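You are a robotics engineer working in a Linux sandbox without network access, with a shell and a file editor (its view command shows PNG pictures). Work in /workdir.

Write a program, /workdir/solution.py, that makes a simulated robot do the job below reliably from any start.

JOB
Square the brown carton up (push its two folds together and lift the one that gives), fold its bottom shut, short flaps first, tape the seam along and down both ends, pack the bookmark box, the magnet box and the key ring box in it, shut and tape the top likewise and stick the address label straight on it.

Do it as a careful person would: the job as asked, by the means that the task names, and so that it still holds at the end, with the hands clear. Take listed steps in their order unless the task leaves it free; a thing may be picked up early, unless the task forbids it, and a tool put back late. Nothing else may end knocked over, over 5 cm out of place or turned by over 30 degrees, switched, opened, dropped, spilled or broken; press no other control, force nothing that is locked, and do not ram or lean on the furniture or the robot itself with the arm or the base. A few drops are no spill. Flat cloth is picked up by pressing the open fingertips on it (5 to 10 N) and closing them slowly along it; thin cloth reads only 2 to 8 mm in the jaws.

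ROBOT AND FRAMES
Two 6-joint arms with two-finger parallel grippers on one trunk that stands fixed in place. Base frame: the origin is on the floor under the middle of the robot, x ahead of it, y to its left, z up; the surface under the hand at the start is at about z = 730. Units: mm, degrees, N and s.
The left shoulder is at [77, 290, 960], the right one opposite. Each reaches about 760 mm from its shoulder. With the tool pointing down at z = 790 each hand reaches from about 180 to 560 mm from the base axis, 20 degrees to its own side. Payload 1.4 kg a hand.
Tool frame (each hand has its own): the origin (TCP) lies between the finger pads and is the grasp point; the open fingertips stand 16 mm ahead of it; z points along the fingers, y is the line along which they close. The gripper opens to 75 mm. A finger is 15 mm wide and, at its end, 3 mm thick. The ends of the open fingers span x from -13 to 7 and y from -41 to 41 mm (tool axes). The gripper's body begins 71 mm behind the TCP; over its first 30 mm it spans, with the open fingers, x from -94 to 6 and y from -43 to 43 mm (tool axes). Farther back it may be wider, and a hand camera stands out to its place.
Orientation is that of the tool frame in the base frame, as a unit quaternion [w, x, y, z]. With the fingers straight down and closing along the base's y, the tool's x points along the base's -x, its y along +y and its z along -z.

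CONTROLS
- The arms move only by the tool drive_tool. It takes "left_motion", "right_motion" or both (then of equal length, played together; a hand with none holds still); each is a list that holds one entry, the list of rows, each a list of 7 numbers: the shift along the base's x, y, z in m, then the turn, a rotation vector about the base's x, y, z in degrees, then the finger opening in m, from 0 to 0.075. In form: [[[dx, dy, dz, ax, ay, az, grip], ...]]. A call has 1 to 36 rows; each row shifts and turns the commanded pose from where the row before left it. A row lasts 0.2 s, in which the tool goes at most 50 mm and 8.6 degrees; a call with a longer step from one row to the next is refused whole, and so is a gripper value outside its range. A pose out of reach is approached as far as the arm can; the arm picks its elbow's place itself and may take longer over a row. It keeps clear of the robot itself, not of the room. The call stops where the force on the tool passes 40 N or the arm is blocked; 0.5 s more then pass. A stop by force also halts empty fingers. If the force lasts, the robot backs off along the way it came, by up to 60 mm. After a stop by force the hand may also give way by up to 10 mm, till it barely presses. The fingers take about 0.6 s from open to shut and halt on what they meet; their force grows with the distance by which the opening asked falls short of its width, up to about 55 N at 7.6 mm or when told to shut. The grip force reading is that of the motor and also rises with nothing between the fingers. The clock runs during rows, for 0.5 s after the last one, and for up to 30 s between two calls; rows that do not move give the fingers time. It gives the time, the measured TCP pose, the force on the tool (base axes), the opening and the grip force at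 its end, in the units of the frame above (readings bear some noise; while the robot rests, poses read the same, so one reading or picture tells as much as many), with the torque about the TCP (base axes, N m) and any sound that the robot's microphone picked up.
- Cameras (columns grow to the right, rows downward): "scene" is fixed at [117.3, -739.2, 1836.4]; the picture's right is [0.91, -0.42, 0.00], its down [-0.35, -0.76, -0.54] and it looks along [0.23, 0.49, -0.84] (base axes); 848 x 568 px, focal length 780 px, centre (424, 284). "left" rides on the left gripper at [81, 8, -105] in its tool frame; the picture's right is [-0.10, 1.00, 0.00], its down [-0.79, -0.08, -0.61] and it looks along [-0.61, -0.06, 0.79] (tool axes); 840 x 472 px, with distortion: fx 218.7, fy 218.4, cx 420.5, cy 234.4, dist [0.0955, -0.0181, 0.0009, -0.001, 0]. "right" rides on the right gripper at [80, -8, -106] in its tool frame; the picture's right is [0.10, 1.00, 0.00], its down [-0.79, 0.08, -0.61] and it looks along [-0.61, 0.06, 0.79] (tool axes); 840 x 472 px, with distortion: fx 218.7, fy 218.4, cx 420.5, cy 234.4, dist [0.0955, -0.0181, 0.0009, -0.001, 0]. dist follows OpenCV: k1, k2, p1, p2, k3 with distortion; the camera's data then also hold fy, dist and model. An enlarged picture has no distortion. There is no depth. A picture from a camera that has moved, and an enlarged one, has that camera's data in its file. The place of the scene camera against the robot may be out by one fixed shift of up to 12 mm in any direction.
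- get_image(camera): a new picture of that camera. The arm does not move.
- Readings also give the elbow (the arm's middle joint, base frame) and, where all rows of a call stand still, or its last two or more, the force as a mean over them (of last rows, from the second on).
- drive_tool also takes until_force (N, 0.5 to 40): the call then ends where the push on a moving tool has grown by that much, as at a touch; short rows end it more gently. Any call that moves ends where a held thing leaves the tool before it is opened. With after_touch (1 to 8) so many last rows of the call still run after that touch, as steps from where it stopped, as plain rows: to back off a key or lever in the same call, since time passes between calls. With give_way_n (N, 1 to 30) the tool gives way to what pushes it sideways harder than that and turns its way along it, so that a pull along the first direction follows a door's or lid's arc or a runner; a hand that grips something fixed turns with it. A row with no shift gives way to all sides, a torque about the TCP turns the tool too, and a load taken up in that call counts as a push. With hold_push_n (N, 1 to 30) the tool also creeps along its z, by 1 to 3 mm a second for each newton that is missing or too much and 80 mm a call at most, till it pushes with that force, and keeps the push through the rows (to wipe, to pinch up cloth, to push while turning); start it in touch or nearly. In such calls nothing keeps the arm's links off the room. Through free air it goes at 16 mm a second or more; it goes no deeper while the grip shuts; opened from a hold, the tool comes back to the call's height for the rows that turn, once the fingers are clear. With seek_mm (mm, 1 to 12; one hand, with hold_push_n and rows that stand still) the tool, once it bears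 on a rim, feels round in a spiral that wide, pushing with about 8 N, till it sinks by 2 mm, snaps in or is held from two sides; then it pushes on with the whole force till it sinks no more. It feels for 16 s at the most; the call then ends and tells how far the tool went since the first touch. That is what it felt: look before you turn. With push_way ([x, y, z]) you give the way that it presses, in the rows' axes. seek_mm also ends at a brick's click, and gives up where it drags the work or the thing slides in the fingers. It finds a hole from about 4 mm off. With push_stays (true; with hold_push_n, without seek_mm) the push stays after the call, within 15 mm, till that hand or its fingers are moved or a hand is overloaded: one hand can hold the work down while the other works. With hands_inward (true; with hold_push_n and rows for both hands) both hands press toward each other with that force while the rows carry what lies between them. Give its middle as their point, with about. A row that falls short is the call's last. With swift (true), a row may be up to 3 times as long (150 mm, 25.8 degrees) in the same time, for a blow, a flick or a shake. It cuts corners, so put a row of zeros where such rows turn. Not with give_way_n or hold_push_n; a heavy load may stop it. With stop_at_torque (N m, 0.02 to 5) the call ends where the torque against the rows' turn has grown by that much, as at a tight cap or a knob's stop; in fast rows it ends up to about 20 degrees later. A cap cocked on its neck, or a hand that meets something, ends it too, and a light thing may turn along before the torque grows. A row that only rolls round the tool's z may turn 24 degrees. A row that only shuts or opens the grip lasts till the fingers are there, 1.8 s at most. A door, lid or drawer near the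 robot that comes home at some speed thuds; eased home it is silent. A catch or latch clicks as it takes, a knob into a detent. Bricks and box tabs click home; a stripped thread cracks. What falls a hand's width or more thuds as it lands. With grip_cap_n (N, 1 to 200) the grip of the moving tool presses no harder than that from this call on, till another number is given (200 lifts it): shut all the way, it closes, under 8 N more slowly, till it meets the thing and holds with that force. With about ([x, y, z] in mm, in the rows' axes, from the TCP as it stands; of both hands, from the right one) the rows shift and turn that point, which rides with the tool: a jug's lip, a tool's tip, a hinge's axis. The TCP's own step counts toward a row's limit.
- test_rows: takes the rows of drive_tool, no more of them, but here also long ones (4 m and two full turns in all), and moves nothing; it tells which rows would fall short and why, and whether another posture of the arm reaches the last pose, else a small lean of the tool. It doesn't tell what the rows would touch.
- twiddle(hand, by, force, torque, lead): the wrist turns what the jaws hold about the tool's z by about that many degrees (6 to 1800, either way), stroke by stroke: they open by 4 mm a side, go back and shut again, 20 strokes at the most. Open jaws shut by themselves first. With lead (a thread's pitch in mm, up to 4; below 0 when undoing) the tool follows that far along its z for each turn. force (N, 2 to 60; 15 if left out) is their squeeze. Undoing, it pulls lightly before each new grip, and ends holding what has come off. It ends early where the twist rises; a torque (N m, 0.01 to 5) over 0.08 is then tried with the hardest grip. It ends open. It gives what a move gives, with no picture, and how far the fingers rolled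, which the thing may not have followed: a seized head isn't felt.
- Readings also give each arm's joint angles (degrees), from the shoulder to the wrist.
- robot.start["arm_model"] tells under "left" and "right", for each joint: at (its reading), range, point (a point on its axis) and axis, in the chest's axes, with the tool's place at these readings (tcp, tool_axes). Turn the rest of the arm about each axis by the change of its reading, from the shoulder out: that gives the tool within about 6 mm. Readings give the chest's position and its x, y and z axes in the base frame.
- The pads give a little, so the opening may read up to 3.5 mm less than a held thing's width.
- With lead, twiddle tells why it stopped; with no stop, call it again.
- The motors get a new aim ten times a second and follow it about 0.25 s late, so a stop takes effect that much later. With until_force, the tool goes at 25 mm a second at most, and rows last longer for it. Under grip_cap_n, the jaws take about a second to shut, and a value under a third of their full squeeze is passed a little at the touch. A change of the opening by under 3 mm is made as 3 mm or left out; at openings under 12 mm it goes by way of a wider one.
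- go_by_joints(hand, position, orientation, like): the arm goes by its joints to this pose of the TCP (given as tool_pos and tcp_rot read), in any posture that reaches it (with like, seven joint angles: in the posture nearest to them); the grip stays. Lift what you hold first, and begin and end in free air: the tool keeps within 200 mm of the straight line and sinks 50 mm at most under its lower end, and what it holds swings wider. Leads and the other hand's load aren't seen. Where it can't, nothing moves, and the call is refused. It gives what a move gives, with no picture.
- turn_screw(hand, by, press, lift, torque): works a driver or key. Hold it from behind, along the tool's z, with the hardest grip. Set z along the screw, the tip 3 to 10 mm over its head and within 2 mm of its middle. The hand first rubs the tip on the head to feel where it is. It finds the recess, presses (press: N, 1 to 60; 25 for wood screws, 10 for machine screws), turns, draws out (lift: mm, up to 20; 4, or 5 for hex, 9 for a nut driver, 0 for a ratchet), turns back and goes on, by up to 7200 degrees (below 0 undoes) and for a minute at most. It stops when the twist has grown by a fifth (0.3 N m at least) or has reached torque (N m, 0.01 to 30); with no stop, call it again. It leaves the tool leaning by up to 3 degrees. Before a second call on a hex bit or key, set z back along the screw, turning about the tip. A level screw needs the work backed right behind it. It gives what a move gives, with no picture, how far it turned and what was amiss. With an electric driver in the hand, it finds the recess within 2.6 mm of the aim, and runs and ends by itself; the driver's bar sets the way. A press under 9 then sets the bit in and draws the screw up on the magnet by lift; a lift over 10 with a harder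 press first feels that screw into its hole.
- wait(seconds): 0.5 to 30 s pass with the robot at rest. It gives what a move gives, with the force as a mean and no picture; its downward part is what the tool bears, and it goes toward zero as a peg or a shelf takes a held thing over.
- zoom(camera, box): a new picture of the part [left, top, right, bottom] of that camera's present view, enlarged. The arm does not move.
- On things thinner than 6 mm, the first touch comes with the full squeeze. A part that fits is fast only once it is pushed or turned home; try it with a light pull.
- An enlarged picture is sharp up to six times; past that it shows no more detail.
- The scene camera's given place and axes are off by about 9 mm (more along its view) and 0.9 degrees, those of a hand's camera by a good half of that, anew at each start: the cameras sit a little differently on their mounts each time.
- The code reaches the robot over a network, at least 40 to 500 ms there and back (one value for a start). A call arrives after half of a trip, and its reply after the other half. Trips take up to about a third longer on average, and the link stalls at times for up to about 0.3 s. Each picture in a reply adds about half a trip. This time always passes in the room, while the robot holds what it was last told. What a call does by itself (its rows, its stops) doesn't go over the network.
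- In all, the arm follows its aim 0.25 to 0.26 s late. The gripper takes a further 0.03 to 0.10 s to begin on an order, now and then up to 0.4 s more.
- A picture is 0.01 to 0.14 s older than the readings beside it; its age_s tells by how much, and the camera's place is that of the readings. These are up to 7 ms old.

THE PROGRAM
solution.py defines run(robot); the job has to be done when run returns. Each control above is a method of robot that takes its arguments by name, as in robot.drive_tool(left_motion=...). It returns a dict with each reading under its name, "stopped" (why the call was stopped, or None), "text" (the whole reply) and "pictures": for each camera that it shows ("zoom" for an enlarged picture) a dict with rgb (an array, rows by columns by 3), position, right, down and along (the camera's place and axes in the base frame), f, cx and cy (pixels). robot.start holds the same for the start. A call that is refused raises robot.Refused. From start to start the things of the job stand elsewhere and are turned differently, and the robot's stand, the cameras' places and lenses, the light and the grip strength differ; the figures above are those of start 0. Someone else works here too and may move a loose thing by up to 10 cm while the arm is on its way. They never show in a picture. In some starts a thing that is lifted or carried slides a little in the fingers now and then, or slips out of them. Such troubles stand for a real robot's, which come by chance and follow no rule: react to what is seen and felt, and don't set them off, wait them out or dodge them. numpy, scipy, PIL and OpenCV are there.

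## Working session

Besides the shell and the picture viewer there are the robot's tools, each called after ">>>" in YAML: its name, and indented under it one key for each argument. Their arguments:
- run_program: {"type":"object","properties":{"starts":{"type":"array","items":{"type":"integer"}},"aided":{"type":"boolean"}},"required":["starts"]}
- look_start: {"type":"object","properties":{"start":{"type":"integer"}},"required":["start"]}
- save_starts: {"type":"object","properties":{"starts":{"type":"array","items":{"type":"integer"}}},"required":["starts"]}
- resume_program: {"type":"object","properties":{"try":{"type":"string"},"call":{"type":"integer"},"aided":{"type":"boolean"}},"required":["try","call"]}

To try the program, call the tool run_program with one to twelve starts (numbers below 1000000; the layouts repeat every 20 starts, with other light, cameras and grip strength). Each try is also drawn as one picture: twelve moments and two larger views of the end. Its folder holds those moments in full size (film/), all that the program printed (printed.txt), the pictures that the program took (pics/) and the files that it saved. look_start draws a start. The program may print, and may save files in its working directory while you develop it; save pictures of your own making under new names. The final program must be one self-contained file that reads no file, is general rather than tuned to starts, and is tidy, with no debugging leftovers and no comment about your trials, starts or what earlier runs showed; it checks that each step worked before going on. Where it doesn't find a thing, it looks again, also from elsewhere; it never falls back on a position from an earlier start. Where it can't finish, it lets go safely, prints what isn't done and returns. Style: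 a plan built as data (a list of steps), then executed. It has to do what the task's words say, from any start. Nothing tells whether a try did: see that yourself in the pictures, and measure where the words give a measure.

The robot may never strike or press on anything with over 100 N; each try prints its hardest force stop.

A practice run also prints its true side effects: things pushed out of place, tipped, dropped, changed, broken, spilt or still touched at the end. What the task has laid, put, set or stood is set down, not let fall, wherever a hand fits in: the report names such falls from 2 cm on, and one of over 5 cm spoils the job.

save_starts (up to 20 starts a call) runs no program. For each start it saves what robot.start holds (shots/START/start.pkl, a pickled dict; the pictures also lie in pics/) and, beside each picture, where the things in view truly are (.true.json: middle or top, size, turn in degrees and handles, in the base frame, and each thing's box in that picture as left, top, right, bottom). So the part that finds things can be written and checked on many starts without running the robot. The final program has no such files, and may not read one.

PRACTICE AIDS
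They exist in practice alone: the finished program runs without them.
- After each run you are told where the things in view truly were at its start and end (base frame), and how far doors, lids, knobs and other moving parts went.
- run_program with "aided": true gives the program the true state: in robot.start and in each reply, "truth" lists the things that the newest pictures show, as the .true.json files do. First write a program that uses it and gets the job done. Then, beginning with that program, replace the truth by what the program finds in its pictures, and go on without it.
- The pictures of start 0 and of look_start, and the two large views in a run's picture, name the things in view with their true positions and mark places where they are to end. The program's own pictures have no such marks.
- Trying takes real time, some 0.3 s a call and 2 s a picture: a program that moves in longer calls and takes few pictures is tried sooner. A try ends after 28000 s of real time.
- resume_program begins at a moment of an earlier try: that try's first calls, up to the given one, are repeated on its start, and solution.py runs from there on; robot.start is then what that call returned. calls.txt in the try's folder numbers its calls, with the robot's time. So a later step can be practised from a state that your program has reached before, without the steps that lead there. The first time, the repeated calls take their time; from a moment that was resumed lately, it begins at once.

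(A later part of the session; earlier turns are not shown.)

```bash
cd /workdir/dev; sed -i 's/rng.choice(\[0,0,0,-90,180\])/int(rng.choice([0,0,0,-90,180]))/' q14.py; (timeout 400 python3 q14.py 119_start602 1 14 > /tmp/o1 2>&1 &  timeout 400 python3 q14.py 115_start545 2 14 > /tmp/o2 2>&1; wait); cat /tmp/o1 /tmp/o2 | cut -c1-200; grep -n "resting_gun(" ../fin/*.py | cut -c1-170
```

```text
606 -602 122 0 hub 584 sttgf:38->[ 526. -522.] OK 21c 6s
673 -661 117 0 hub 672 sttgf:19->[ 553. -501.] OK 21c 5s
649 -642 110 0 hub 644 sttgf:20->[ 569. -522.] OK 21c 5s
592 -616 100 0 hub 585 sttgf:36->[ 592. -576.] OK 32c 6s
560 -643 168 0 hub 572 sttgf:48->[ 520. -603.] OK 21c 6s
596 -553 150 -90 hub 551 sttgf:55->[ 436. -553.] OK 35c 19s
541 -514 153 -90 hub 485 sttgf:49->[ 501. -434.] OK 24c 10s
579 -626 116 0 hub 573 sttgf:47->[ 539. -546.] OK 21c 6s
666 -610 126 0 hub 640 sttgf:25->[ 546. -490.] OK 21c 5s
682 -636 130 0 hub 665 sttgf:27->[ 522. -516.] OK 21c 5s
669 -622 149 0 hub 648 sttgf:18->[ 509. -542.] OK 21c 5s
670 -609 108 -90 hub 655 sttgf:53->[ 630. -569.] OK 23c 8s
696 -636 170 180 hub 677 sttgf:16->[ 496. -596.] sttgf:64->[ 496. -556.] sttgf:85->[ 496. -516.] 27c 28s
586 -615 -144 0 hub 608 sttgf:28->[ 546. -655.] OK 32c 6s
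674 -564 171 180 hub 626 sttgf:13->[ 474. -564.] sttgf:78->[ 474. -524.] sttgf:77->[ 474. -564.] 27c 27s
613 -528 167 0 hub 559 sttgf:26->[ 493. -568.] OK 21c 5s
565 -584 -162 -90 hub 552 sttgf:28->[ 525. -704.] sttgf:23->[ 525. -744.] sttgf:22->[ 525. -704.] 27c 25s
542 -523 -178 0 hub 500 sttgf:41->[ 502. -563.] OK 22c 6s
612 -594 147 0 hub 584 sttgf:28->[ 492. -554.] OK 21c 5s
709 -662 -105 180 hub 746 sttgf:24->[ 669. -702.] OK 35c 16s
662 -664 172 180 hub 662 sttgf:20->[ 462. -624.] sttgf:63->[ 462. -584.] sttgf:87->[ 462. -544.] 27c 29s
470 -679 146 180 hub 516 sttgf:25->[ 430. -599.] sttgf:105->[ 430. -559.] OK 33c 30s
669 -645 168 0 hub 664 sttgf:19->[ 509. -605.] OK 21c 6s
710 -676 104 180 hub 730 sttgf:13->[ 550. -636.] OK 36c 17s
514 -676 141 -90 hub 548 sttgf:47->[ 474. -516.] OK 23c 9s
708 -629 -125 0 hub 732 sttgf:25->[ 668. -709.] OK 33c 8s
../fin/d_things.py:246:def resting_gun(spot, yaw, over=0):
../fin/e_find.py:239:        gun = resting_gun(place, yaw, over)
../fin/e_find.py:242:        fits += [fitted(resting_gun(fit.thing.centre, fit.thing.yaw, ON_RIM), 49, 36) for fit in fits if fit.seen]
../fin/g_clear.py:306:        place = resting_gun(stage.centre, ready.yaw + turn, over)
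../fin/g_clear.py:316:    places = sorted((resting_gun(vec(x, y, 0), yaw) for x, y, yaw in spots),
```

```bash
cd /workdir/dev; python3 - <<'EOF'
from ed import sub
sub('g','''    if name == GUN:
        return any(gun_ease(job, place, grasp, 9) > 9 for grasp in gun_grasps(place) if grasp.along < -60)
''','''    """Whether a hand could take a thing with ease at another place. The gun is also to come nearer to where it is best handled."""
    if name == GUN:
        before, after = (norm(gun.centre - GUN_HANDY) for gun in (job.things[GUN], place))
        grasps = [grasp for grasp in gun_grasps(place) if grasp.along < -60]
        return after < max(90, before - 70) and any(gun_ease(job, place, grasp, 9) > 9 for grasp in grasps)
''')
sub('g','''SLIDE_LAG = 6  # by which a thing trails the fingertips that slide it
''','''SLIDE_LAG = 6  # by which a thing trails the fingertips that slide it
GUN_HANDY = vec(370, -530, TABLE_Z + 30)
''')
EOF
./bld final; (timeout 500 python3 q14.py 119_start602 1 20 > /tmp/o1 2>&1 &  timeout 500 python3 q14.py 115_start545 2 20 > /tmp/o2 2>&1; wait); cat /tmp/o1 /tmp/o2 | cut -c1-200
```

```text
606 -602 122 0 hub 584 sttgf:38->[ 526. -522.] OK 21c 6s
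673 -661 117 0 hub 672 sttgf:19->[ 553. -501.] OK 21c 5s
649 -642 110 0 hub 644 sttgf:20->[ 569. -522.] OK 21c 5s
592 -616 100 0 hub 585 sttgf:36->[ 512. -616.] OK 21c 6s
560 -643 168 0 hub 572 sttgf:48->[ 480. -603.] OK 21c 6s
596 -553 150 -90 hub 551 sttgf:55->[ 436. -553.] OK 35c 20s
541 -514 153 -90 hub 485 sttgf:49->[ 461. -554.] sttgf:96->[ 421. -554.] the right hand can't reach [ 424. -581.  792.] 23c 29s
579 -626 116 0 hub 573 sttgf:47->[ 499. -546.] OK 21c 6s
666 -610 126 0 hub 640 sttgf:25->[ 546. -490.] OK 21c 5s
682 -636 130 0 hub 665 sttgf:27->[ 522. -516.] OK 21c 5s
669 -622 149 0 hub 648 sttgf:18->[ 509. -542.] OK 21c 5s
670 -609 108 -90 hub 655 sttgf:53->[ 590. -609.] OK 23c 8s
696 -636 170 180 hub 677 sttgf:16->[ 496. -596.] sttgf:64->[ 456. -556.] OK 44c 28s
662 -564 129 -90 hub 620 sttgf:31->[ 582. -524.] OK 23c 8s
629 -661 121 180 hub 642 sttgf:21->[ 549. -581.] OK 35c 18s
633 -578 154 0 hub 596 sttgf:26->[ 473. -578.] OK 21c 6s
608 -561 144 180 hub 569 sttgf:52->[ 528. -521.] OK 35c 19s
575 -624 128 0 hub 567 sttgf:54->[ 495. -544.] OK 21c 6s
590 -674 161 0 hub 612 sttgf:32->[ 510. -594.] OK 21c 6s
586 -615 -144 0 hub 608 sttgf:28->[ 466. -615.] the right hand can't reach [ 458. -600.  777.] 14c 6s
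674 -564 171 180 hub 626 sttgf:13->[ 474. -564.] sttgf:89->[ 434. -564.] sttgf:112->[ 434. -524.] 27c 27s
613 -528 167 0 hub 559 sttgf:26->[ 493. -568.] OK 21c 5s
565 -584 -162 -90 hub 552 sttgf:44->[ 445. -624.] OK 23c 19s
542 -523 -178 0 hub 500 sttgf:41->[ 462. -563.] OK 22c 6s
612 -594 147 0 hub 584 sttgf:28->[ 492. -554.] OK 21c 6s
709 -662 -105 180 hub 746 sttgf:24->[ 589. -702.] OK 35c 17s
662 -664 172 180 hub 662 sttgf:20->[ 462. -624.] sttgf:63->[ 422. -584.] sttgf:117->[ 422. -544.] 27c 29s
470 -679 146 180 hub 516 sttgf:25->[ 430. -599.] sttgf:105->[ 430. -559.] OK 33c 29s
669 -645 168 0 hub 664 sttgf:19->[ 509. -605.] OK 21c 6s
710 -676 104 180 hub 730 sttgf:13->[ 550. -636.] OK 36c 16s
514 -676 141 -90 hub 548 sttgf:47->[ 474. -516.] OK 23c 9s
708 -629 -125 0 hub 732 sttgf:15->[ 588. -709.] OK 33c 9s
490 -590 -160 -90 hub 496 sttgf:29->[ 410. -590.] OK 34c 18s
543 -607 -160 0 hub 556 sttgf:54->[ 423. -607.] OK 22c 6s
613 -641 -113 180 hub 648 sttgf:35->[ 493. -641.] OK 24c 18s
698 -603 -121 180 hub 694 sttgf:20->[ 538. -643.] sttgf:27->[ 418. -643.] OK 33c 18s
691 -619 -100 0 hub 729 sttgf:17->[ 451. -779.] OK 22c 6s
694 -609 -118 180 hub 695 sttgf:18->[ 534. -649.] sttgf:25->[ 414. -649.] OK 33c 18s
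```

```bash
cd /workdir/dev; grep -n "def freedom" -A8 ../fin/b_rig.py; grep -n "    def move" -A42 ../fin/b_rig.py; grep -n "    def solve" -A14 ../fin/b_rig.py;  grep -n "    def command" -A22 ../fin/b_rig.py
```

```text
141:    def freedom(self, aim):
142-        """Above zero where neither the joints' limits nor the robot's own body keep the hand from an aim."""
143-        q, margin = self.solve(aim)
144-        return margin if q is None else min(margin, self.room(q, aim.grip, self.bulk(q, aim.grip), OWN_BODY) - 4)
145-
146-    def torques(self, q, aim):
147-        """What the joints have to bear for the load and the push."""
148-        links = self.model.links(q)
149-        torque = joint_torques(links, aim.point, aim.push)
34:    def moved(self, shift):
35-        return replace(self, tcp=self.tcp + shift, push=NO_PUSH)
36-
37-    def up(self, height):
38-        return self.moved(height * UP)
39-
40-    def back(self, length):
41-        return self.moved(-length * self.rotation[:, 2])
42-
43-    def gripping(self, grip):
44-        return replace(self, grip=grip)
45-
46-    def pushing(self, force):
47-        return replace(self, push=np.asarray(force, float))
48-
49-    def toward(self, other, share):
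50-        def mix(a, b):
51-            return a + (b - a) * share
52-        rotation = spin(turn_of(other.rotation @ self.rotation.T) * share) @ self.rotation
53-        return Aim(mix(self.tcp, other.tcp), rotation, other.grip, mix(self.push, other.push), mix(self.at, other.at))
54-
55-
56-def tip_at(point, rotation, grip=0.0, at=TIP):
57-    return Aim(point - rotation @ at, rotation, grip, at=at)
58-
59-
60-def balls(hand, links, grip, cargo=None):
61-    """The bulk of an arm, as rows of x, y, z and radius."""
62-    finger = FINGER + (0, grip / 2, 0, 0)
63-    tool = [finger, finger * (1, -1, 1, 1), GRIPPER, [[84, 8 * SIDE[hand], -110, 22]]]
64-    tool = np.vstack(tool if cargo is None else tool + [cargo.bulk])
65-    tool[:, :3] = tool[:, :3] @ links.rotation.T + links.tcp
66-    _, shoulder, elbow, forearm_end, wrist, _ = links.points
67-    along, motor = links.frames[2][:, 0], links.frames[3][:, 2]
68-    arm = [(*wrist, 35), (*(wrist + 60 * motor), 40), (*((wrist + forearm_end) / 2 + 20 * motor), 32), (*elbow, 58)]
69-    arm += [(*(forearm_end - d * along), 38 if d in (0, 240) else 34) for d in range(0, 241, 40)]
70-    arm += [(*(shoulder + (elbow - shoulder) * share), 42) for share in (0, 0.2, 0.4, 0.6, 0.8)]
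71-    return np.vstack([tool, arm])
72-
73-
74-def apart(a, b):
75-    return (cdist(a[:, :3], b[:, :3]) - a[:, 3:] - b[:, 3]).min()
76-
--
255:    def move(self, *steps, speed=25, turn=7, touch=None, loose=False, **options):
256-        """Goes straight through the steps, each a dict of aims by hand; speed and turn are per row.
257-
258-        With touch (N) it ends at a touch and tells whether there was one. With loose, it goes on
259-        when something that lay between the fingers leaves them.
260-        """
261-        latest = {hand: self[hand].aim for step in steps for hand in step}
262-        tracks = {hand: [] for hand in latest}
263-        for step in steps:
264-            goal = {**latest, **step}
265-            count = max(rows_between(latest[hand], goal[hand], speed, turn) for hand in goal)
266-            for hand in goal:
267-                tracks[hand] += [latest[hand].toward(goal[hand], (i + 1) / count) for i in range(count)]
268-            latest = goal
269-        if touch:
270-            options["until_force"] = touch
271-        stop, idle = self.send(tracks, **options), set(HANDS) - set(tracks)
272-        while stop and loose and "left the tool" in stop:
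273-            for hand in idle:
274-                self.brace(hand)
275-            done = int(np.argmin(sum(cdist([self[hand].aim.tcp], [aim.tcp for aim in track])[0]
276-                                     for hand, track in tracks.items())))
277-            done = min(done + 1, len(next(iter(tracks.values()))) - 1)
278-            tracks = {hand: track[done:] for hand, track in tracks.items()}
279-            stop = self.send(tracks, **options)
280-        if stop and not (touch and "as much as was asked" in stop):
281-            raise Trouble(stop.split(";")[0])
282-        for hand in idle if stop else ():
283-            self.brace(hand)
284-        return bool(stop)
285-
286-    def grip(self, hands, opening, force=200):
287-        """Opens or shuts the fingers where they are."""
288-        step = {hand: self[hand].aim.gripping(opening) for hand in hands}
289-        self.move(step, loose=True, grip_cap_n=force)
290-
291-    def settle(self, *hands):
292-        """Makes up for friction in the joints, until the hands are at their aims."""
293-        for _ in range(2):
294-            off = [hand for hand in hands if rows_between(self[hand].here(), self[hand].aim, 1.2, 0.7) > 1]
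295-            if not off:
296-                return
297-            for hand in off:
133:    def solve(self, aim):
134-        """True joint angles for an aim, and how many degrees they stay off the limits; 3 mm of reach count as one."""
135-        q, spare = self.model.inverse(aim.tcp, aim.rotation)
136-        if q is None:
137-            return None, spare / 3
138-        q_read = q - self.model.offsets
139-        return q, min((q_read - LIMITS[:, 0]).min(), (LIMITS[:, 1] - q_read).min(), spare / 3)
140-
141-    def freedom(self, aim):
142-        """Above zero where neither the joints' limits nor the robot's own body keep the hand from an aim."""
143-        q, margin = self.solve(aim)
144-        return margin if q is None else min(margin, self.room(q, aim.grip, self.bulk(q, aim.grip), OWN_BODY) - 4)
145-
146-    def torques(self, q, aim):
147-        """What the joints have to bear for the load and the push."""
158:    def command(self, aim):
159-        """The pose to ask for, so that the hand truly gets to the aim."""
160-        q, margin = self.solve(aim)
161-        if margin < -4:
162-            raise Trouble(f"the {self.hand} hand can't reach {aim.tcp.round()}")
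163-        return forward(self.hand, q - self.model.error(q) + self.trim + self.give(q, aim))
164-
165-    def correct(self, share, blocked=NO_PUSH):
166-        """Trims the command by a share of what the hand is off, except along a blocked direction."""
167-        aim = self.aim.moved(blocked * np.dot(self.here().point - self.aim.point, blocked))
168-        wanted = self.solve(aim)[0]
169-        if wanted is not None:
170-            self.trim = self.trim + share * (wanted - self.joints())
171-
172-
173-class Rig:
174-    """Moves the arms in true coordinates, round the things that stand in the room."""
175-
176-    def __init__(self, robot):
177-        self.robot = robot
178-        self.arms = {hand: Arm(hand, robot.start) for hand in HANDS}
179-        self.things = {}
180-        self.heard = []
```

```bash
cd /workdir/dev; python3 - <<'EOF'
from ed import sub
sub('g','''    low = gun.over == target.over and min(job.space(stage, GUN, overhang=200) for stage in between(gun, target, 8)) > 0
''','''    low = gun.over == target.over and all(
        job.space(stage, GUN, overhang=200) > 0 and rig[RIGHT].solve(gun_aim(stage, before).up(18))[1] > -2
        for stage in between(gun, target, 12))
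''')
sub('g','''    """Free places between the gun and where it is to lie ready, from which it can be moved on to there."""''',
'''    """Free places between the gun and where it is to lie ready: first those from which one move gets it there."""''')
sub('g','''gun_move(job, place, onward)[1] > 10:
            yield place
''','''gun_move(job, place, onward)[1] > 10:
            yield place
    nearer = between(gun, resting_gun(ready.centre, ready.yaw, gun.over), 4)[::-1]
    yield from (place for place in nearer if job.space(place, GUN, overhang=70) > 10 and displacement(gun, place) > 60)
''')
EOF
./bld final; (timeout 500 python3 q14.py 119_start602 1 20 > /tmp/o1 2>&1 &  timeout 500 python3 q14.py 115_start545 2 20 > /tmp/o2 2>&1; wait); cat /tmp/o1 /tmp/o2 | grep -c OK;  cat /tmp/o1 /tmp/o2 | grep -v OK | cut -c1-200
```

```text
38
```

```bash
cd /workdir/dev; cat > p_gun.py <<'EOF'

def gun_trials(job):
    global free_places
    for over, yaw in ((0, 130), (-90, 110), (180, 130)):
        log('--- scenario', over, yaw)
        try:
            for _ in range(3):
                g = job.things[GUN]
                if g.over == over and abs(wrap(g.yaw - yaw)) < 25: break
                ts = [resting_gun(vec(x, y, 0), yaw - t, over) for t in (0, 20, 40, 60, 80, 100, 120) for x, y in ((440, -590), (440, -630), (400, -600), (380, -640))]
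                shift_gun(job, [t for t in ts if job.space(t, GUN, overhang=50) > 12])
            g = job.things[GUN]; keep = free_places
            ps = [g.placed(g.centre + (x, y, 0), g.yaw) for x in (170, 140, 110, 80) for y in (0, -30, -60, 30)]
            free_places = lambda job, name, room: (p for p in ps if all(job.space(s, GUN) > 8 for s in between(g, p, 8)))
            try: slide_free(job, [GUN])
            finally: free_places = keep
        except Trouble as e:
            log('SETUP TROUBLE', e); free_hands(job)
        log('--- recover')
        log('--- result', _attempt(job, PLAN[2]))
PLAN[3] = Step('gun trials', gun_trials)
PLAN[1] = Step('skip', lambda job: None)
EOF
./bld stop=3 p_gun.py
```

```text
(no output)
```

>>> run_program:
  starts: [608,602]
  aided: true

```text
start 608: the program ran to its end; ended at 425 s after 213 calls; force stops 0; side effects: none; picture: runs/121_start608/film.png
truly, at the start (base frame, mm): brown carton middle [359.0, -54.0, 732.0], turned -81.0 degrees; bookmark box middle [457.0, 276.0, 742.0], turned -32.0 degrees; brown carton inside top [315.0, -61.0, 813.0], turned -81.0 degrees; magnet box middle [500.0, 117.0, 746.0], turned -4.0 degrees; key ring box middle [356.0, 132.0, 744.0], turned -47.0 degrees; address label middle [650.0, 192.0, 805.0], turned -114.0 degrees; brown carton left bottom flap middle [268.0, -38.0, 738.0], turned to 0.0 degrees (shut 90.0, open 0.0); brown carton front bottom flap middle [268.0, -68.0, 732.0], turned to 0.0 degrees (shut 90.0, open 0.0); brown carton left wall middle [354.0, -25.0, 738.0], turned to 2.0 degrees (shut 90.0, open 0.0); brown carton back bottom flap middle [293.0, -226.0, 741.0], turned to 0.0 degrees (shut 90.0, open 0.0); brown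 carton left top flap middle [440.0, -11.0, 738.0], turned to 0.0 degrees (shut 90.0, open 0.0); brown carton back wall middle [383.0, -213.0, 741.0], turned to 178.0 degrees (shut 90.0, open 0.0); brown carton front top flap middle [449.0, -41.0, 732.0], turned to 0.0 degrees (shut 90.0, open 0.0); brown carton right bottom flap middle [301.0, -256.0, 735.0], turned to -0.0 degrees (shut 90.0, open 0.0); brown carton right wall middle [387.0, -243.0, 735.0], turned to 2.0 degrees (shut 90.0, open 0.0); brown carton back top flap middle [473.0, -199.0, 741.0], turned to 0.0 degrees (shut 90.0, open 0.0)
truly, at the end (base frame, mm): brown carton middle [359.0, -54.0, 732.0], turned -81.0 degrees; bookmark box middle [457.0, 276.0, 742.0], turned -32.0 degrees; brown carton inside top [315.0, -61.0, 813.0], turned -81.0 degrees; magnet box middle [500.0, 117.0, 746.0], turned -4.0 degrees; key ring box middle [356.0, 132.0, 744.0], turned -47.0 degrees; address label middle [650.0, 192.0, 805.0], turned -114.0 degrees; teal tape gun middle [463.0, -588.0, 759.0], turned 36.0 degrees; chipboard gift tag middle [170.0, 690.0, 761.0], turned 6.0 degrees; chipboard gift tag middle [340.0, 690.0, 761.0], turned -7.0 degrees; brown carton right top flap middle [474.0, -229.0, 735.0], turned to -0.0 degrees (shut 90.0, open 0.0); brown carton back wall middle [383.0, -213.0, 741.0], turned to 178.0 degrees (shut 90.0, open 0.0); brown carton back bottom flap middle [293.0, -226.0, 741.0], turned to 0.0 degrees (shut 90.0, open 0.0); brown carton back top flap middle [473.0, -199.0, 741.0], turned to 0.0 degrees (shut 90.0, open 0.0)
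truly, parts that move: brown carton left bottom flap turns from 90 (shut) to 0 (open) degrees: 0 at the start, 0 to 0 on the way, 0 at the end; brown carton front bottom flap turns from 90 (shut) to 0 (open) degrees: 0 at the start, 0 to 0 on the way, 0 at the end; brown carton left wall turns from 90 (shut) to 0 (open) degrees: 2 at the start, 2 to 2 on the way, 2 at the end; brown carton back bottom flap turns from 90 (shut) to 0 (open) degrees: 0 at the start, 0 to 0 on the way, 0 at the end; brown carton left top flap turns from 90 (shut) to 0 (open) degrees: 0 at the start, 0 to 0 on the way, 0 at the end; brown carton back wall turns from 90 (shut) to 0 (open) degrees: 178 at the start, 178 to 178 on the way, 178 at the end; brown carton front top flap turns from 90 (shut) to 0 (open) degrees: 0 at the start, 0 to 0 on the way, 0 at the end; brown carton right bottom flap turns from 90 (shut) to 0 (open) degrees: -0 at the start, -0 to -0 on the way, -0 at the end

start 602: the program ran to its end; ended at 458 s after 223 calls; force stops 0; side effects: none; picture: runs/121_start602/film.png
truly, at the start (base frame, mm): brown carton middle [471.0, -127.0, 732.0], turned -101.0 degrees; bookmark box middle [405.0, 201.0, 742.0], turned -27.0 degrees; brown carton inside top [427.0, -119.0, 813.0], turned -101.0 degrees; magnet box middle [498.0, 89.0, 746.0], turned 7.0 degrees; key ring box middle [310.0, 8.0, 744.0], turned -177.0 degrees; address label middle [671.0, 44.0, 805.0], turned -61.0 degrees; brown carton back bottom flap middle [352.0, -267.0, 741.0], turned to 0.0 degrees (shut 90.0, open 0.0); brown carton right bottom flap middle [350.0, -298.0, 735.0], turned to -0.0 degrees (shut 90.0, open 0.0); brown carton back wall middle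 [441.0, -284.0, 741.0], turned to 178.0 degrees (shut 90.0, open 0.0); brown carton front bottom flap middle [381.0, -110.0, 732.0], turned to 0.0 degrees (shut 90.0, open 0.0); brown carton left bottom flap middle [391.0, -81.0, 738.0], turned to 0.0 degrees (shut 90.0, open 0.0); brown carton right wall middle [436.0, -314.0, 735.0], turned to 2.0 degrees (shut 90.0, open 0.0); brown carton left wall middle [477.0, -97.0, 738.0], turned to 2.0 degrees (shut 90.0, open 0.0); brown carton back top flap middle [531.0, -301.0, 741.0], turned to 0.0 degrees (shut 90.0, open 0.0); brown carton right top flap middle [522.0, -330.0, 735.0], turned to -0.0 degrees (shut 90.0, open 0.0); brown carton front top flap middle [561.0, -144.0, 732.0], turned to 0.0 degrees (shut 90.0, open 0.0)
truly, at the end (base frame, mm): brown carton middle [483.0, -86.0, 732.0], turned -106.0 degrees; bookmark box middle [405.0, 201.0, 742.0], turned -27.0 degrees; brown carton inside top [440.0, -73.0, 813.0], turned -106.0 degrees; magnet box middle [498.0, 89.0, 746.0], turned 7.0 degrees; key ring box middle [301.0, 12.0, 744.0], turned 180.0 degrees; address label middle [671.0, 44.0, 805.0], turned -61.0 degrees; teal tape gun middle [444.0, -611.0, 759.0], turned 35.0 degrees; brown carton right top flap middle [513.0, -293.0, 735.0], turned to -0.0 degrees (shut 90.0, open 0.0); brown carton right wall middle [429.0, -268.0, 735.0], turned to 2.0 degrees (shut 90.0, open 0.0); brown carton back top flap middle [525.0, -265.0, 741.0], turned to 0.0 degrees (shut 90.0, open 0.0); brown carton back wall middle [437.0, -239.0, 741.0], turned to 178.0 degrees (shut 90.0, open 0.0); brown carton right bottom flap middle [345.0, -243.0, 735.0], turned to -0.0 degrees (shut 90.0, open 0.0);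 brown carton back bottom flap middle [350.0, -213.0, 741.0], turned to 0.0 degrees (shut 90.0, open 0.0)
truly, parts that move: brown carton back bottom flap turns from 90 (shut) to 0 (open) degrees: 0 at the start, 0 to 0 on the way, 0 at the end; brown carton right bottom flap turns from 90 (shut) to 0 (open) degrees: -0 at the start, -0 to -0 on the way, -0 at the end; brown carton back wall turns from 90 (shut) to 0 (open) degrees: 178 at the start, 178 to 178 on the way, 178 at the end; brown carton front bottom flap turns from 90 (shut) to 0 (open) degrees: 0 at the start, 0 to 0 on the way, 0 at the end; brown carton left bottom flap turns from 90 (shut) to 0 (open) degrees: 0 at the start, 0 to 0 on the way, 0 at the end; brown carton right wall turns from 90 (shut) to 0 (open) degrees: 2 at the start, 2 to 2 on the way, 2 at the end; brown carton left wall turns from 90 (shut) to 0 (open) degrees: 2 at the start, 2 to 2 on the way, 2 at the end; brown carton back top flap turns from 90 (shut) to 0 (open) degrees: 0 at the start, 0 to 0 on the way, 0 at the end
```

```bash
cd /workdir; for s in 608 602; do echo == $s; sed -n '/== 3 gun/,$p' runs/121_start$s/log.txt | grep -E "^---|PRINT|SETUP|see tape|slide_free|HEARD" | cut -c1-135; done
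```

```text
== 608
--- scenario 0 130
  see tape p29 m0.84/720 [462,-591,759] y35 err[-8,-8,0] -1.0 
  see tape p30 m0.79/1116 [439,-585,759] y130 err[0,-5,0] -0.1 
SETUP TROUBLE there is no room to slide the tape gun free
--- recover
  see tape p31 m0.82/1116 [440,-585,759] y130 err[1,-5,0] 0.0 
  see tape p32 m0.82/720 [441,-589,759] y130 err[2,-9,0] -0.3 
  see tape p33 m0.85/1134 [468,-585,759] y37 err[-6,-3,0] 0.8 
--- result True
--- scenario -90 110
  see tape p34 m0.87/936 [466,-590,759] y36 err[-8,-8,0] -0.2 
  see tape p35 m0.00/1044 [451,-606,778] y11 err[14,-53,-1] -7.6 REJECTED
  see tape p35 m0.73/990 [439,-557,778] y21 err[2,-4,-1] 1.9 REJECTED
  see tape p36 m0.38/2043 [449,-601,778] y7 err[12,-48,-1] -11.9 REJECTED
  see tape p36 m0.44/1881 [427,-548,759] y16 err[-10,5,-20] -3.0 REJECTED
  see tape p37 m0.00/2880 [449,-602,778] y8 err[12,-49,-1] -11.4 REJECTED
  see tape p37 m0.79/2646 [430,-557,778] y18 err[-7,-4,-1] -0.7 
  see tape p38 m0.85/639 [437,-551,778] y21 err[0,2,-1] 1.6 
  see tape p39 m0.73/1170 [437,-595,778] y31 err[-5,-4,-1] 1.3 REJECTED
  see tape p39 m0.56/1116 [443,-592,759] y19 err[1,-1,-20] -11.0 REJECTED
  see tape p40 m0.78/2169 [435,-595,778] y28 err[-7,-4,-1] -1.6 
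  see tape p41 m0.92/621 [441,-591,778] y31 err[-1,0,-1] 0.7 
  see tape p42 m0.79/1116 [434,-593,778] y29 err[-5,-4,-1] -1.2 
  see tape p43 m0.59/1170 [431,-593,778] y28 err[-8,-4,-1] -1.5 REJECTED
  see tape p44 m0.79/1152 [433,-593,778] y29 err[-6,-4,-1] -1.1 
#174 slide_free:2304/m R[470,-573,859] F[1,0,1] g0 
#175 slide_free:2306/f R[473,-573,838] F[0,-1,0] g0  >> stopped in row 8 (right hand): the force on the tool changed by as much as was 
#176 slide_free:2310/m R[640,-559,809] F[-4,2,0] g0 
#177 slide_free:2312/m R[651,-571,868] F[0,-1,-1] g0 
  see tape p45 m0.00/1008 [617,-604,778] y24 err[194,-26,-1] 13.6 REJECTED
  see tape p45 m0.00/0 [850,560,759] y-180 err[427,1138,-20] -10.0 REJECTED
  see tape p46 m0.00/2205 [614,-599,778] y26 err[191,-21,-1] 16.3 REJECTED
  see tape p46 m0.00/0 [850,560,759] y-180 err[427,1138,-20] -10.0 REJECTED
  see tape p47 m0.00/3051 [615,-603,778] y25 err[192,-25,-1] 14.8 REJECTED
  see tape p47 m0.00/0 [598,-562,759] y-155 err[175,16,-20] 15.0 REJECTED
  see tape p48 m0.00/4158 [606,-604,778] y24 err[183,-26,-1] 14.1 REJECTED
  see tape p48 m0.48/612 [392,-583,759] y-167 err[-31,-5,-20] 3.2 REJECTED
  see tape p49 m0.00/5391 [598,-604,778] y29 err[175,-26,-1] 18.5 REJECTED
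  see tape p49 m0.79/1674 [416,-581,778] y9 err[-7,-3,-1] -0.6 
--- recover
  see tape p50 m0.74/999 [419,-581,778] y9 err[-4,-3,-1] -1.4 REJECTED
  see tape p50 m0.75/1035 [423,-582,778] y12 err[0,-4,-1] 1.8 REJECTED
  see tape p51 m0.76/1944 [417,-581,778] y9 err[-6,-3,-1] -1.5 
  see tape p52 m0.84/648 [420,-581,778] y10 err[-3,-3,-1] -0.4 
  see tape p53 m0.82/1134 [458,-593,759] y36 err[-5,-5,0] 0.4 
--- result True
--- scenario 180 130
SETUP TROUBLE there is no room to move the tape gun
--- recover
  see tape p54 m0.85/1134 [455,-593,759] y36 err[-8,-5,0] 0.3 
--- result True
PRINT The carton is packed, taped shut and labelled.
== 602
--- scenario 0 130
  see tape p29 m0.89/558 [451,-609,759] y35 err[-1,-2,0] -0.5 
  see tape p30 m0.76/1116 [442,-592,759] y129 err[1,-5,0] -0.8 REJECTED
  see tape p30 m0.76/1116 [442,-592,759] y129 err[1,-5,0] -0.8 REJECTED
  see tape p31 m0.81/2178 [443,-592,759] y130 err[2,-5,0] -0.0 
  see tape p32 m0.57/720 [446,-587,759] y138 err[5,0,0] 7.7 REJECTED
  see tape p33 m0.75/1116 [442,-591,759] y129 err[1,-4,0] -0.8 REJECTED
  see tape p33 m0.75/1116 [442,-591,759] y129 err[1,-4,0] -0.8 REJECTED
  see tape p34 m0.82/2178 [443,-592,759] y130 err[2,-5,0] -0.3 
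#98 slide_free:2304/m R[409,-568,809] F[0,1,1] g0 
#99 slide_free:2305/s R[410,-567,809] F[0,0,0] g0 
#100 slide_free:2306/f R[411,-568,789] F[0,1,0] g0  >> stopped in row 7 (right hand): the force on the tool changed by as much as was a
#101 slide_free:2310/m R[599,-564,784] F[-6,0,12] g0 d[-8,11,-15] 
#102 slide_free:2312/m R[588,-567,819] F[0,0,-1] g0 
  see tape p35 m0.45/1125 [617,-581,759] y132 err[-15,5,0] 2.5 REJECTED
  see tape p35 m0.77/1170 [633,-591,759] y130 err[1,-5,0] -0.2 
--- recover
  see tape p36 m0.72/1170 [631,-592,759] y129 err[-1,-6,0] -1.1 REJECTED
  see tape p36 m0.72/1170 [631,-592,759] y129 err[-1,-6,0] -1.0 REJECTED
  see tape p37 m0.76/2259 [631,-592,759] y129 err[-1,-6,0] -0.5 
PRINT Trying to lay the tape gun ready: there is no room to move the tape gun.
  see tape p39 m0.78/999 [632,-590,759] y131 err[0,-4,0] 0.9 
#119 slide_free:2304/m R[599,-566,811] F[2,-2,1] g0 
#120 slide_free:2305/s R[599,-565,807] F[-3,1,0] g0 
#121 slide_free:2305/s R[598,-565,807] F[0,0,-1] g0 
#122 slide_free:2306/f R[597,-565,787] F[-2,2,0] g0  >> stopped in row 7 (right hand): the force on the tool changed by as much as was 
#123 slide_free:2310/m R[471,-485,782] F[5,-3,17] g0 d[-56,30,-28] c[453,-182,736] w2 b:0,0,0,0 t:0,0,0,0
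#124 slide_free:2312/m R[469,-484,818] F[-1,1,-1] g0 
  see tape p40 m0.74/1161 [513,-516,759] y130 err[-1,-6,0] -1.5 REJECTED
  see tape p40 m0.74/1161 [513,-516,759] y130 err[-1,-6,0] -1.4 REJECTED
  see tape p41 m0.81/2331 [514,-516,759] y130 err[0,-6,0] -1.1 
  see tape p42 m0.75/1143 [514,-517,759] y129 err[0,-7,0] -1.5 REJECTED
  see tape p42 m0.75/1143 [514,-517,759] y129 err[0,-7,0] -1.6 REJECTED
  see tape p43 m0.82/2313 [514,-517,759] y130 err[0,-7,0] -1.2 
  see tape p44 m0.93/513 [512,-510,759] y130 err[-2,0,0] -0.6 
  see tape p45 m0.79/1143 [440,-611,759] y35 err[-5,-3,0] 0.3 
  see tape p46 m0.81/1143 [440,-612,759] y35 err[-5,-4,0] 0.4 
--- result True
--- scenario -90 110
  see tape p47 m0.90/540 [445,-610,759] y34 err[0,-2,0] -0.8 
  see tape p48 m0.00/1107 [454,-579,778] y115 err[28,41,-1] -7.8 REJECTED
  see tape p48 m0.91/927 [420,-617,778] y123 err[-6,3,-1] 0.0 
  see tape p49 m0.76/837 [419,-618,778] y121 err[-7,2,-1] -1.5 
#174 slide_free:2304/m R[394,-583,859] F[1,0,0] g0 
#175 slide_free:2305/s R[397,-582,858] F[-1,2,0] g0 
#176 slide_free:2306/f R[398,-583,837] F[0,0,2] g0  >> stopped in row 8 (right hand): the force on the tool changed by as much as was a
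#177 slide_free:2310/m R[588,-579,831] F[-6,0,12] g0 d[-5,12,-16] 
#178 slide_free:2312/m R[575,-582,869] F[-1,0,0] g0 
  see tape p50 m0.45/1017 [599,-625,778] y119 err[-3,-1,-1] 13.1 REJECTED
  see tape p50 m0.75/1143 [597,-631,778] y104 err[-5,-7,-1] -1.7 REJECTED
  see tape p51 m0.48/1890 [600,-626,778] y119 err[-2,-2,-1] 12.8 REJECTED
  see tape p51 m0.47/1692 [610,-754,778] y-89 err[8,-130,-1] -14.6 REJECTED
  see tape p52 m0.49/2214 [601,-627,778] y119 err[-1,-3,-1] 12.9 REJECTED
  see tape p52 m0.39/2817 [611,-669,759] y-76 err[9,-45,-20] -2.1 REJECTED
  see tape p53 m0.46/3222 [600,-627,778] y119 err[-2,-3,-1] 12.9 REJECTED
  see tape p53 m0.67/3663 [598,-630,778] y104 err[-4,-6,-1] -1.5 
--- recover
  see tape p54 m0.67/1188 [599,-633,778] y104 err[-3,-9,-1] -2.5 REJECTED
  see tape p54 m0.69/1188 [599,-633,778] y104 err[-3,-9,-1] -2.5 REJECTED
  see tape p55 m0.66/2205 [598,-633,778] y104 err[-4,-9,-1] -2.3 REJECTED
  see tape p55 m0.66/2205 [598,-633,778] y104 err[-4,-9,-1] -2.3 REJECTED
  see tape p56 m0.65/3366 [601,-630,778] y107 err[-1,-6,-1] 1.0 REJECTED
  see tape p56 m0.67/3375 [598,-632,778] y104 err[-4,-8,-1] -2.3 
  see tape p57 m0.56/693 [598,-635,778] y101 err[-4,-11,-1] -5.0 REJECTED
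  see tape p58 m0.69/1188 [601,-630,778] y107 err[-1,-6,-1] 0.8 REJECTED
  see tape p58 m0.69/1188 [601,-630,778] y107 err[-1,-6,-1] 0.8 REJECTED
  see tape p59 m0.70/2196 [600,-629,778] y108 err[-2,-5,-1] 1.6 
  see tape p60 m0.78/1143 [440,-616,759] y35 err[-4,-5,0] 0.4 
--- result True
--- scenario 180 130
SETUP TROUBLE there is no room to move the tape gun
--- recover
  see tape p61 m0.79/1143 [436,-617,759] y35 err[-8,-6,0] 0.1 
--- result True
PRINT The carton is packed, taped shut and labelled.
```

```bash
cd /workdir/dev; ./bld final; A=1 ./D 1 25 2>&1 | cut -c1-170; awk 'length>130' ../solution.py | head; wc -l ../solution.py; python3 -m pyflakes ../solution.py 2>&1 | head
```

```text
0 ok 472c 102p 14s
1 ok 477c 106p 39s
2 ok 482c 106p 15s
3 ok 483c 104p 30s
4 ok 475c 100p 16s
5 ok 471c 102p 35s
6 ok 486c 104p 29s
7 ok 463c 98p 16s
8 ok 471c 102p 15s
9 ok 491c 108p 33s
10 ok 463c 98p 15s
11 ok 472c 102p 18s
12 ok 471c 102p 16s
13 ok 475c 100p 14s
14 ok 484c 104p 16s
15 ok 457c 100p 27s
16 ok 484c 104p 16s [1l feeder 1 lift_off]
17 ok 494c 108p 14s
18 ok 501c 112p 36s
19 ok 449c 96p 14s
    """Whether a hand could take a thing with ease at another place. The gun is also to come nearer to where it is best handled."""
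3751 ../solution.py
python3.13: No module named pyflakes
```

```bash
cd /workdir/dev; python3 - <<'EOF'
from ed import sub
sub('g','''"""Whether a hand could take a thing with ease at another place. The gun is also to come nearer to where it is best handled."""''','''"""Whether a hand could take a thing with ease at another place. The gun also has to get nearer to its handiest spot."""''')
EOF
./bld final; cat > /tmp/t.py <<'EOF'
import sys; sys.path.insert(0,'/workdir/dev')
from dry3 import *
mod._log=open(os.devnull,'w')
for x,y,yaw in ((590,-470,130),(600,-480,140),(580,-490,125),(590,-500,150)):
    job=upgrade(undump(open('/tmp/off/dry8_19.pkl','rb').read())); m=job.rig.robot=Mock(job)
    g=job.things[GUN]=resting_gun(vec(x,y,0),yaw); print(round(job.space(g,GUN)),job.holding,job.busy(LEFT),end=' ')
    CH.clear(); print(mod._attempt(job,PLAN[19]),CH,job.holding)
EOF
python3 /tmp/t.py; awk 'length>130' ../solution.py; cp ../solution.py ../w/solution_122.py
```

```text
109 True True True ['lttgr:8@460,-590,35'] False
119 True True True ['lttgr:8@460,-590,35', 'lttgr:8@460,-590,35'] False
80 True True True ['lttgr:8@460,-590,35'] False
121 True True Trying to tape the top: there is no room to move the tape gun.
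True ['lttgr:8@460,-590,35', 'sttgf:22', 'lttgr:8@460,-590,35'] False
```

```bash
cd /workdir; ls runs/120_start608 runs/120_start608/film; python3 -c "
from PIL import Image
im=Image.open('runs/120_start608/film.png'); print(im.size)
w,h=im.size; im.crop((0,int(h*0.55),w,h)).save('w/a.png')"
```

```text
runs/120_start608:
calls.txt
film
film.png
pics
printed.txt
solution.py

runs/120_start608/film:
00_0s.png
01_36s.png
02_77s.png
03_158s.png
04_219s.png
05_305s.png
06_430s.png
07_592s.png
08_775s.png
09_961s.png
10_1125s.png
11_1255s.png
(1280, 1000)
```

View /workdir/w/a.png

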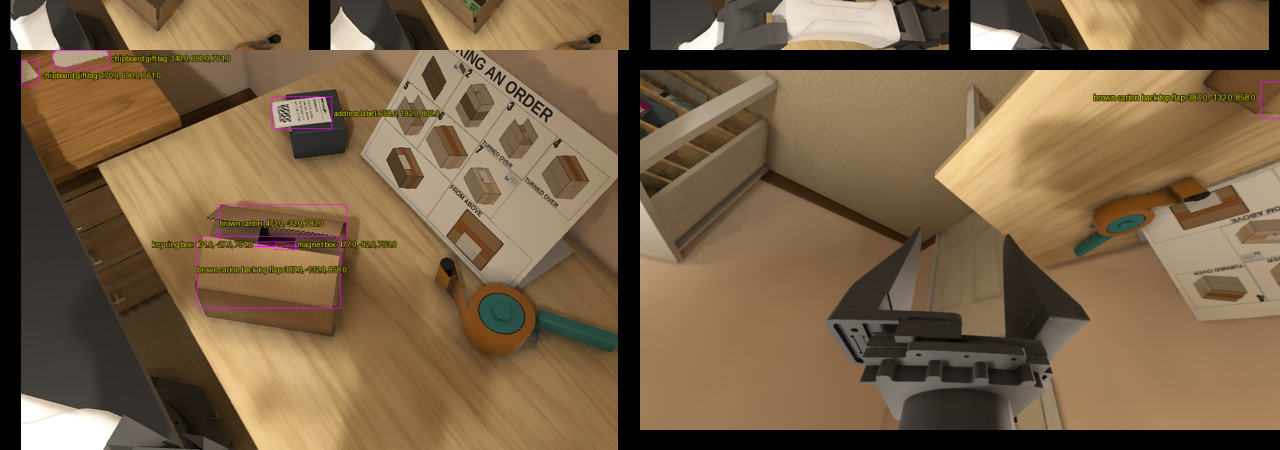

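```bash
cd /workdir; ls runs/120_start608/pics | grep scene | head -3; cat > /tmp/t.py <<'EOF'
import sys,json,glob; sys.path.insert(0,'/workdir/dev')
from dry3 import *
mod._log=open(os.devnull,'w')
c=json.load(open(sorted(glob.glob('/workdir/runs/120_start608/pics/*scene.json'))[0]))
def bp(u,v,z):
    u,v=(u-21)*848/597,(v-50)*568/400
    d=vec(*c['along'])+vec(*c['right'])*(u-c['cx'])/c['f']+vec(*c['down'])*(v-c['cy'])/c['f']; p=vec(*c['position'])
    return p+d*(z-p[2])/d[2]
hub,roller=bp(502,310,787),bp(448,264,784)
yaw=heading(roller-hub)-heading(GUN_ROLLER-GUN_HUB); cen=hub-rz(yaw)@GUN_HUB; print(hub,roller,cen,yaw)
for dx,dy in ((0,0),(12,0),(-12,0),(0,12),(0,-12)):
    job=upgrade(undump(open('/tmp/off/dry8_19.pkl','rb').read())); m=job.rig.robot=Mock(job)
    g=job.things[GUN]=resting_gun(cen+(dx,dy,0),yaw); print(round(job.space(g,GUN)),job.holding,job.busy(LEFT),end=' ')
    CH.clear(); print(mod._attempt(job,PLAN[19]),CH,job.holding)
EOF
python3 /tmp/t.py
```

```text
000_scene.json
000_scene.png
[ 687.4 -370.5  787. ] [ 672.9 -254.2  784. ] [ 720.1 -396.9  787. ] 128.04091327002723
8 True True Trying to tape the top: there is no room to move the tape gun.
True ['lttgr:8@460,-590,35', 'sttgf:15', 'lttgr:8@460,-590,35'] False
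-2 True True Trying to tape the top: there is no room to move the tape gun.
True ['lttgr:8@460,-590,35', 'sttgf:15', 'lttgr:8@460,-590,35'] False
13 True True Trying to tape the top: there is no room to move the tape gun.
True ['lttgr:8@460,-590,35', 'sttgf:27', 'lttgr:8@460,-590,35'] False
0 True True Trying to tape the top: there is no room to move the tape gun.
True ['lttgr:8@460,-590,35', 'sttgf:17', 'lttgr:8@460,-590,35'] False
9 True True Trying to tape the top: there is no room to move the tape gun.
True ['lttgr:8@460,-590,35', 'sttgf:14', 'lttgr:8@460,-590,35'] False
```

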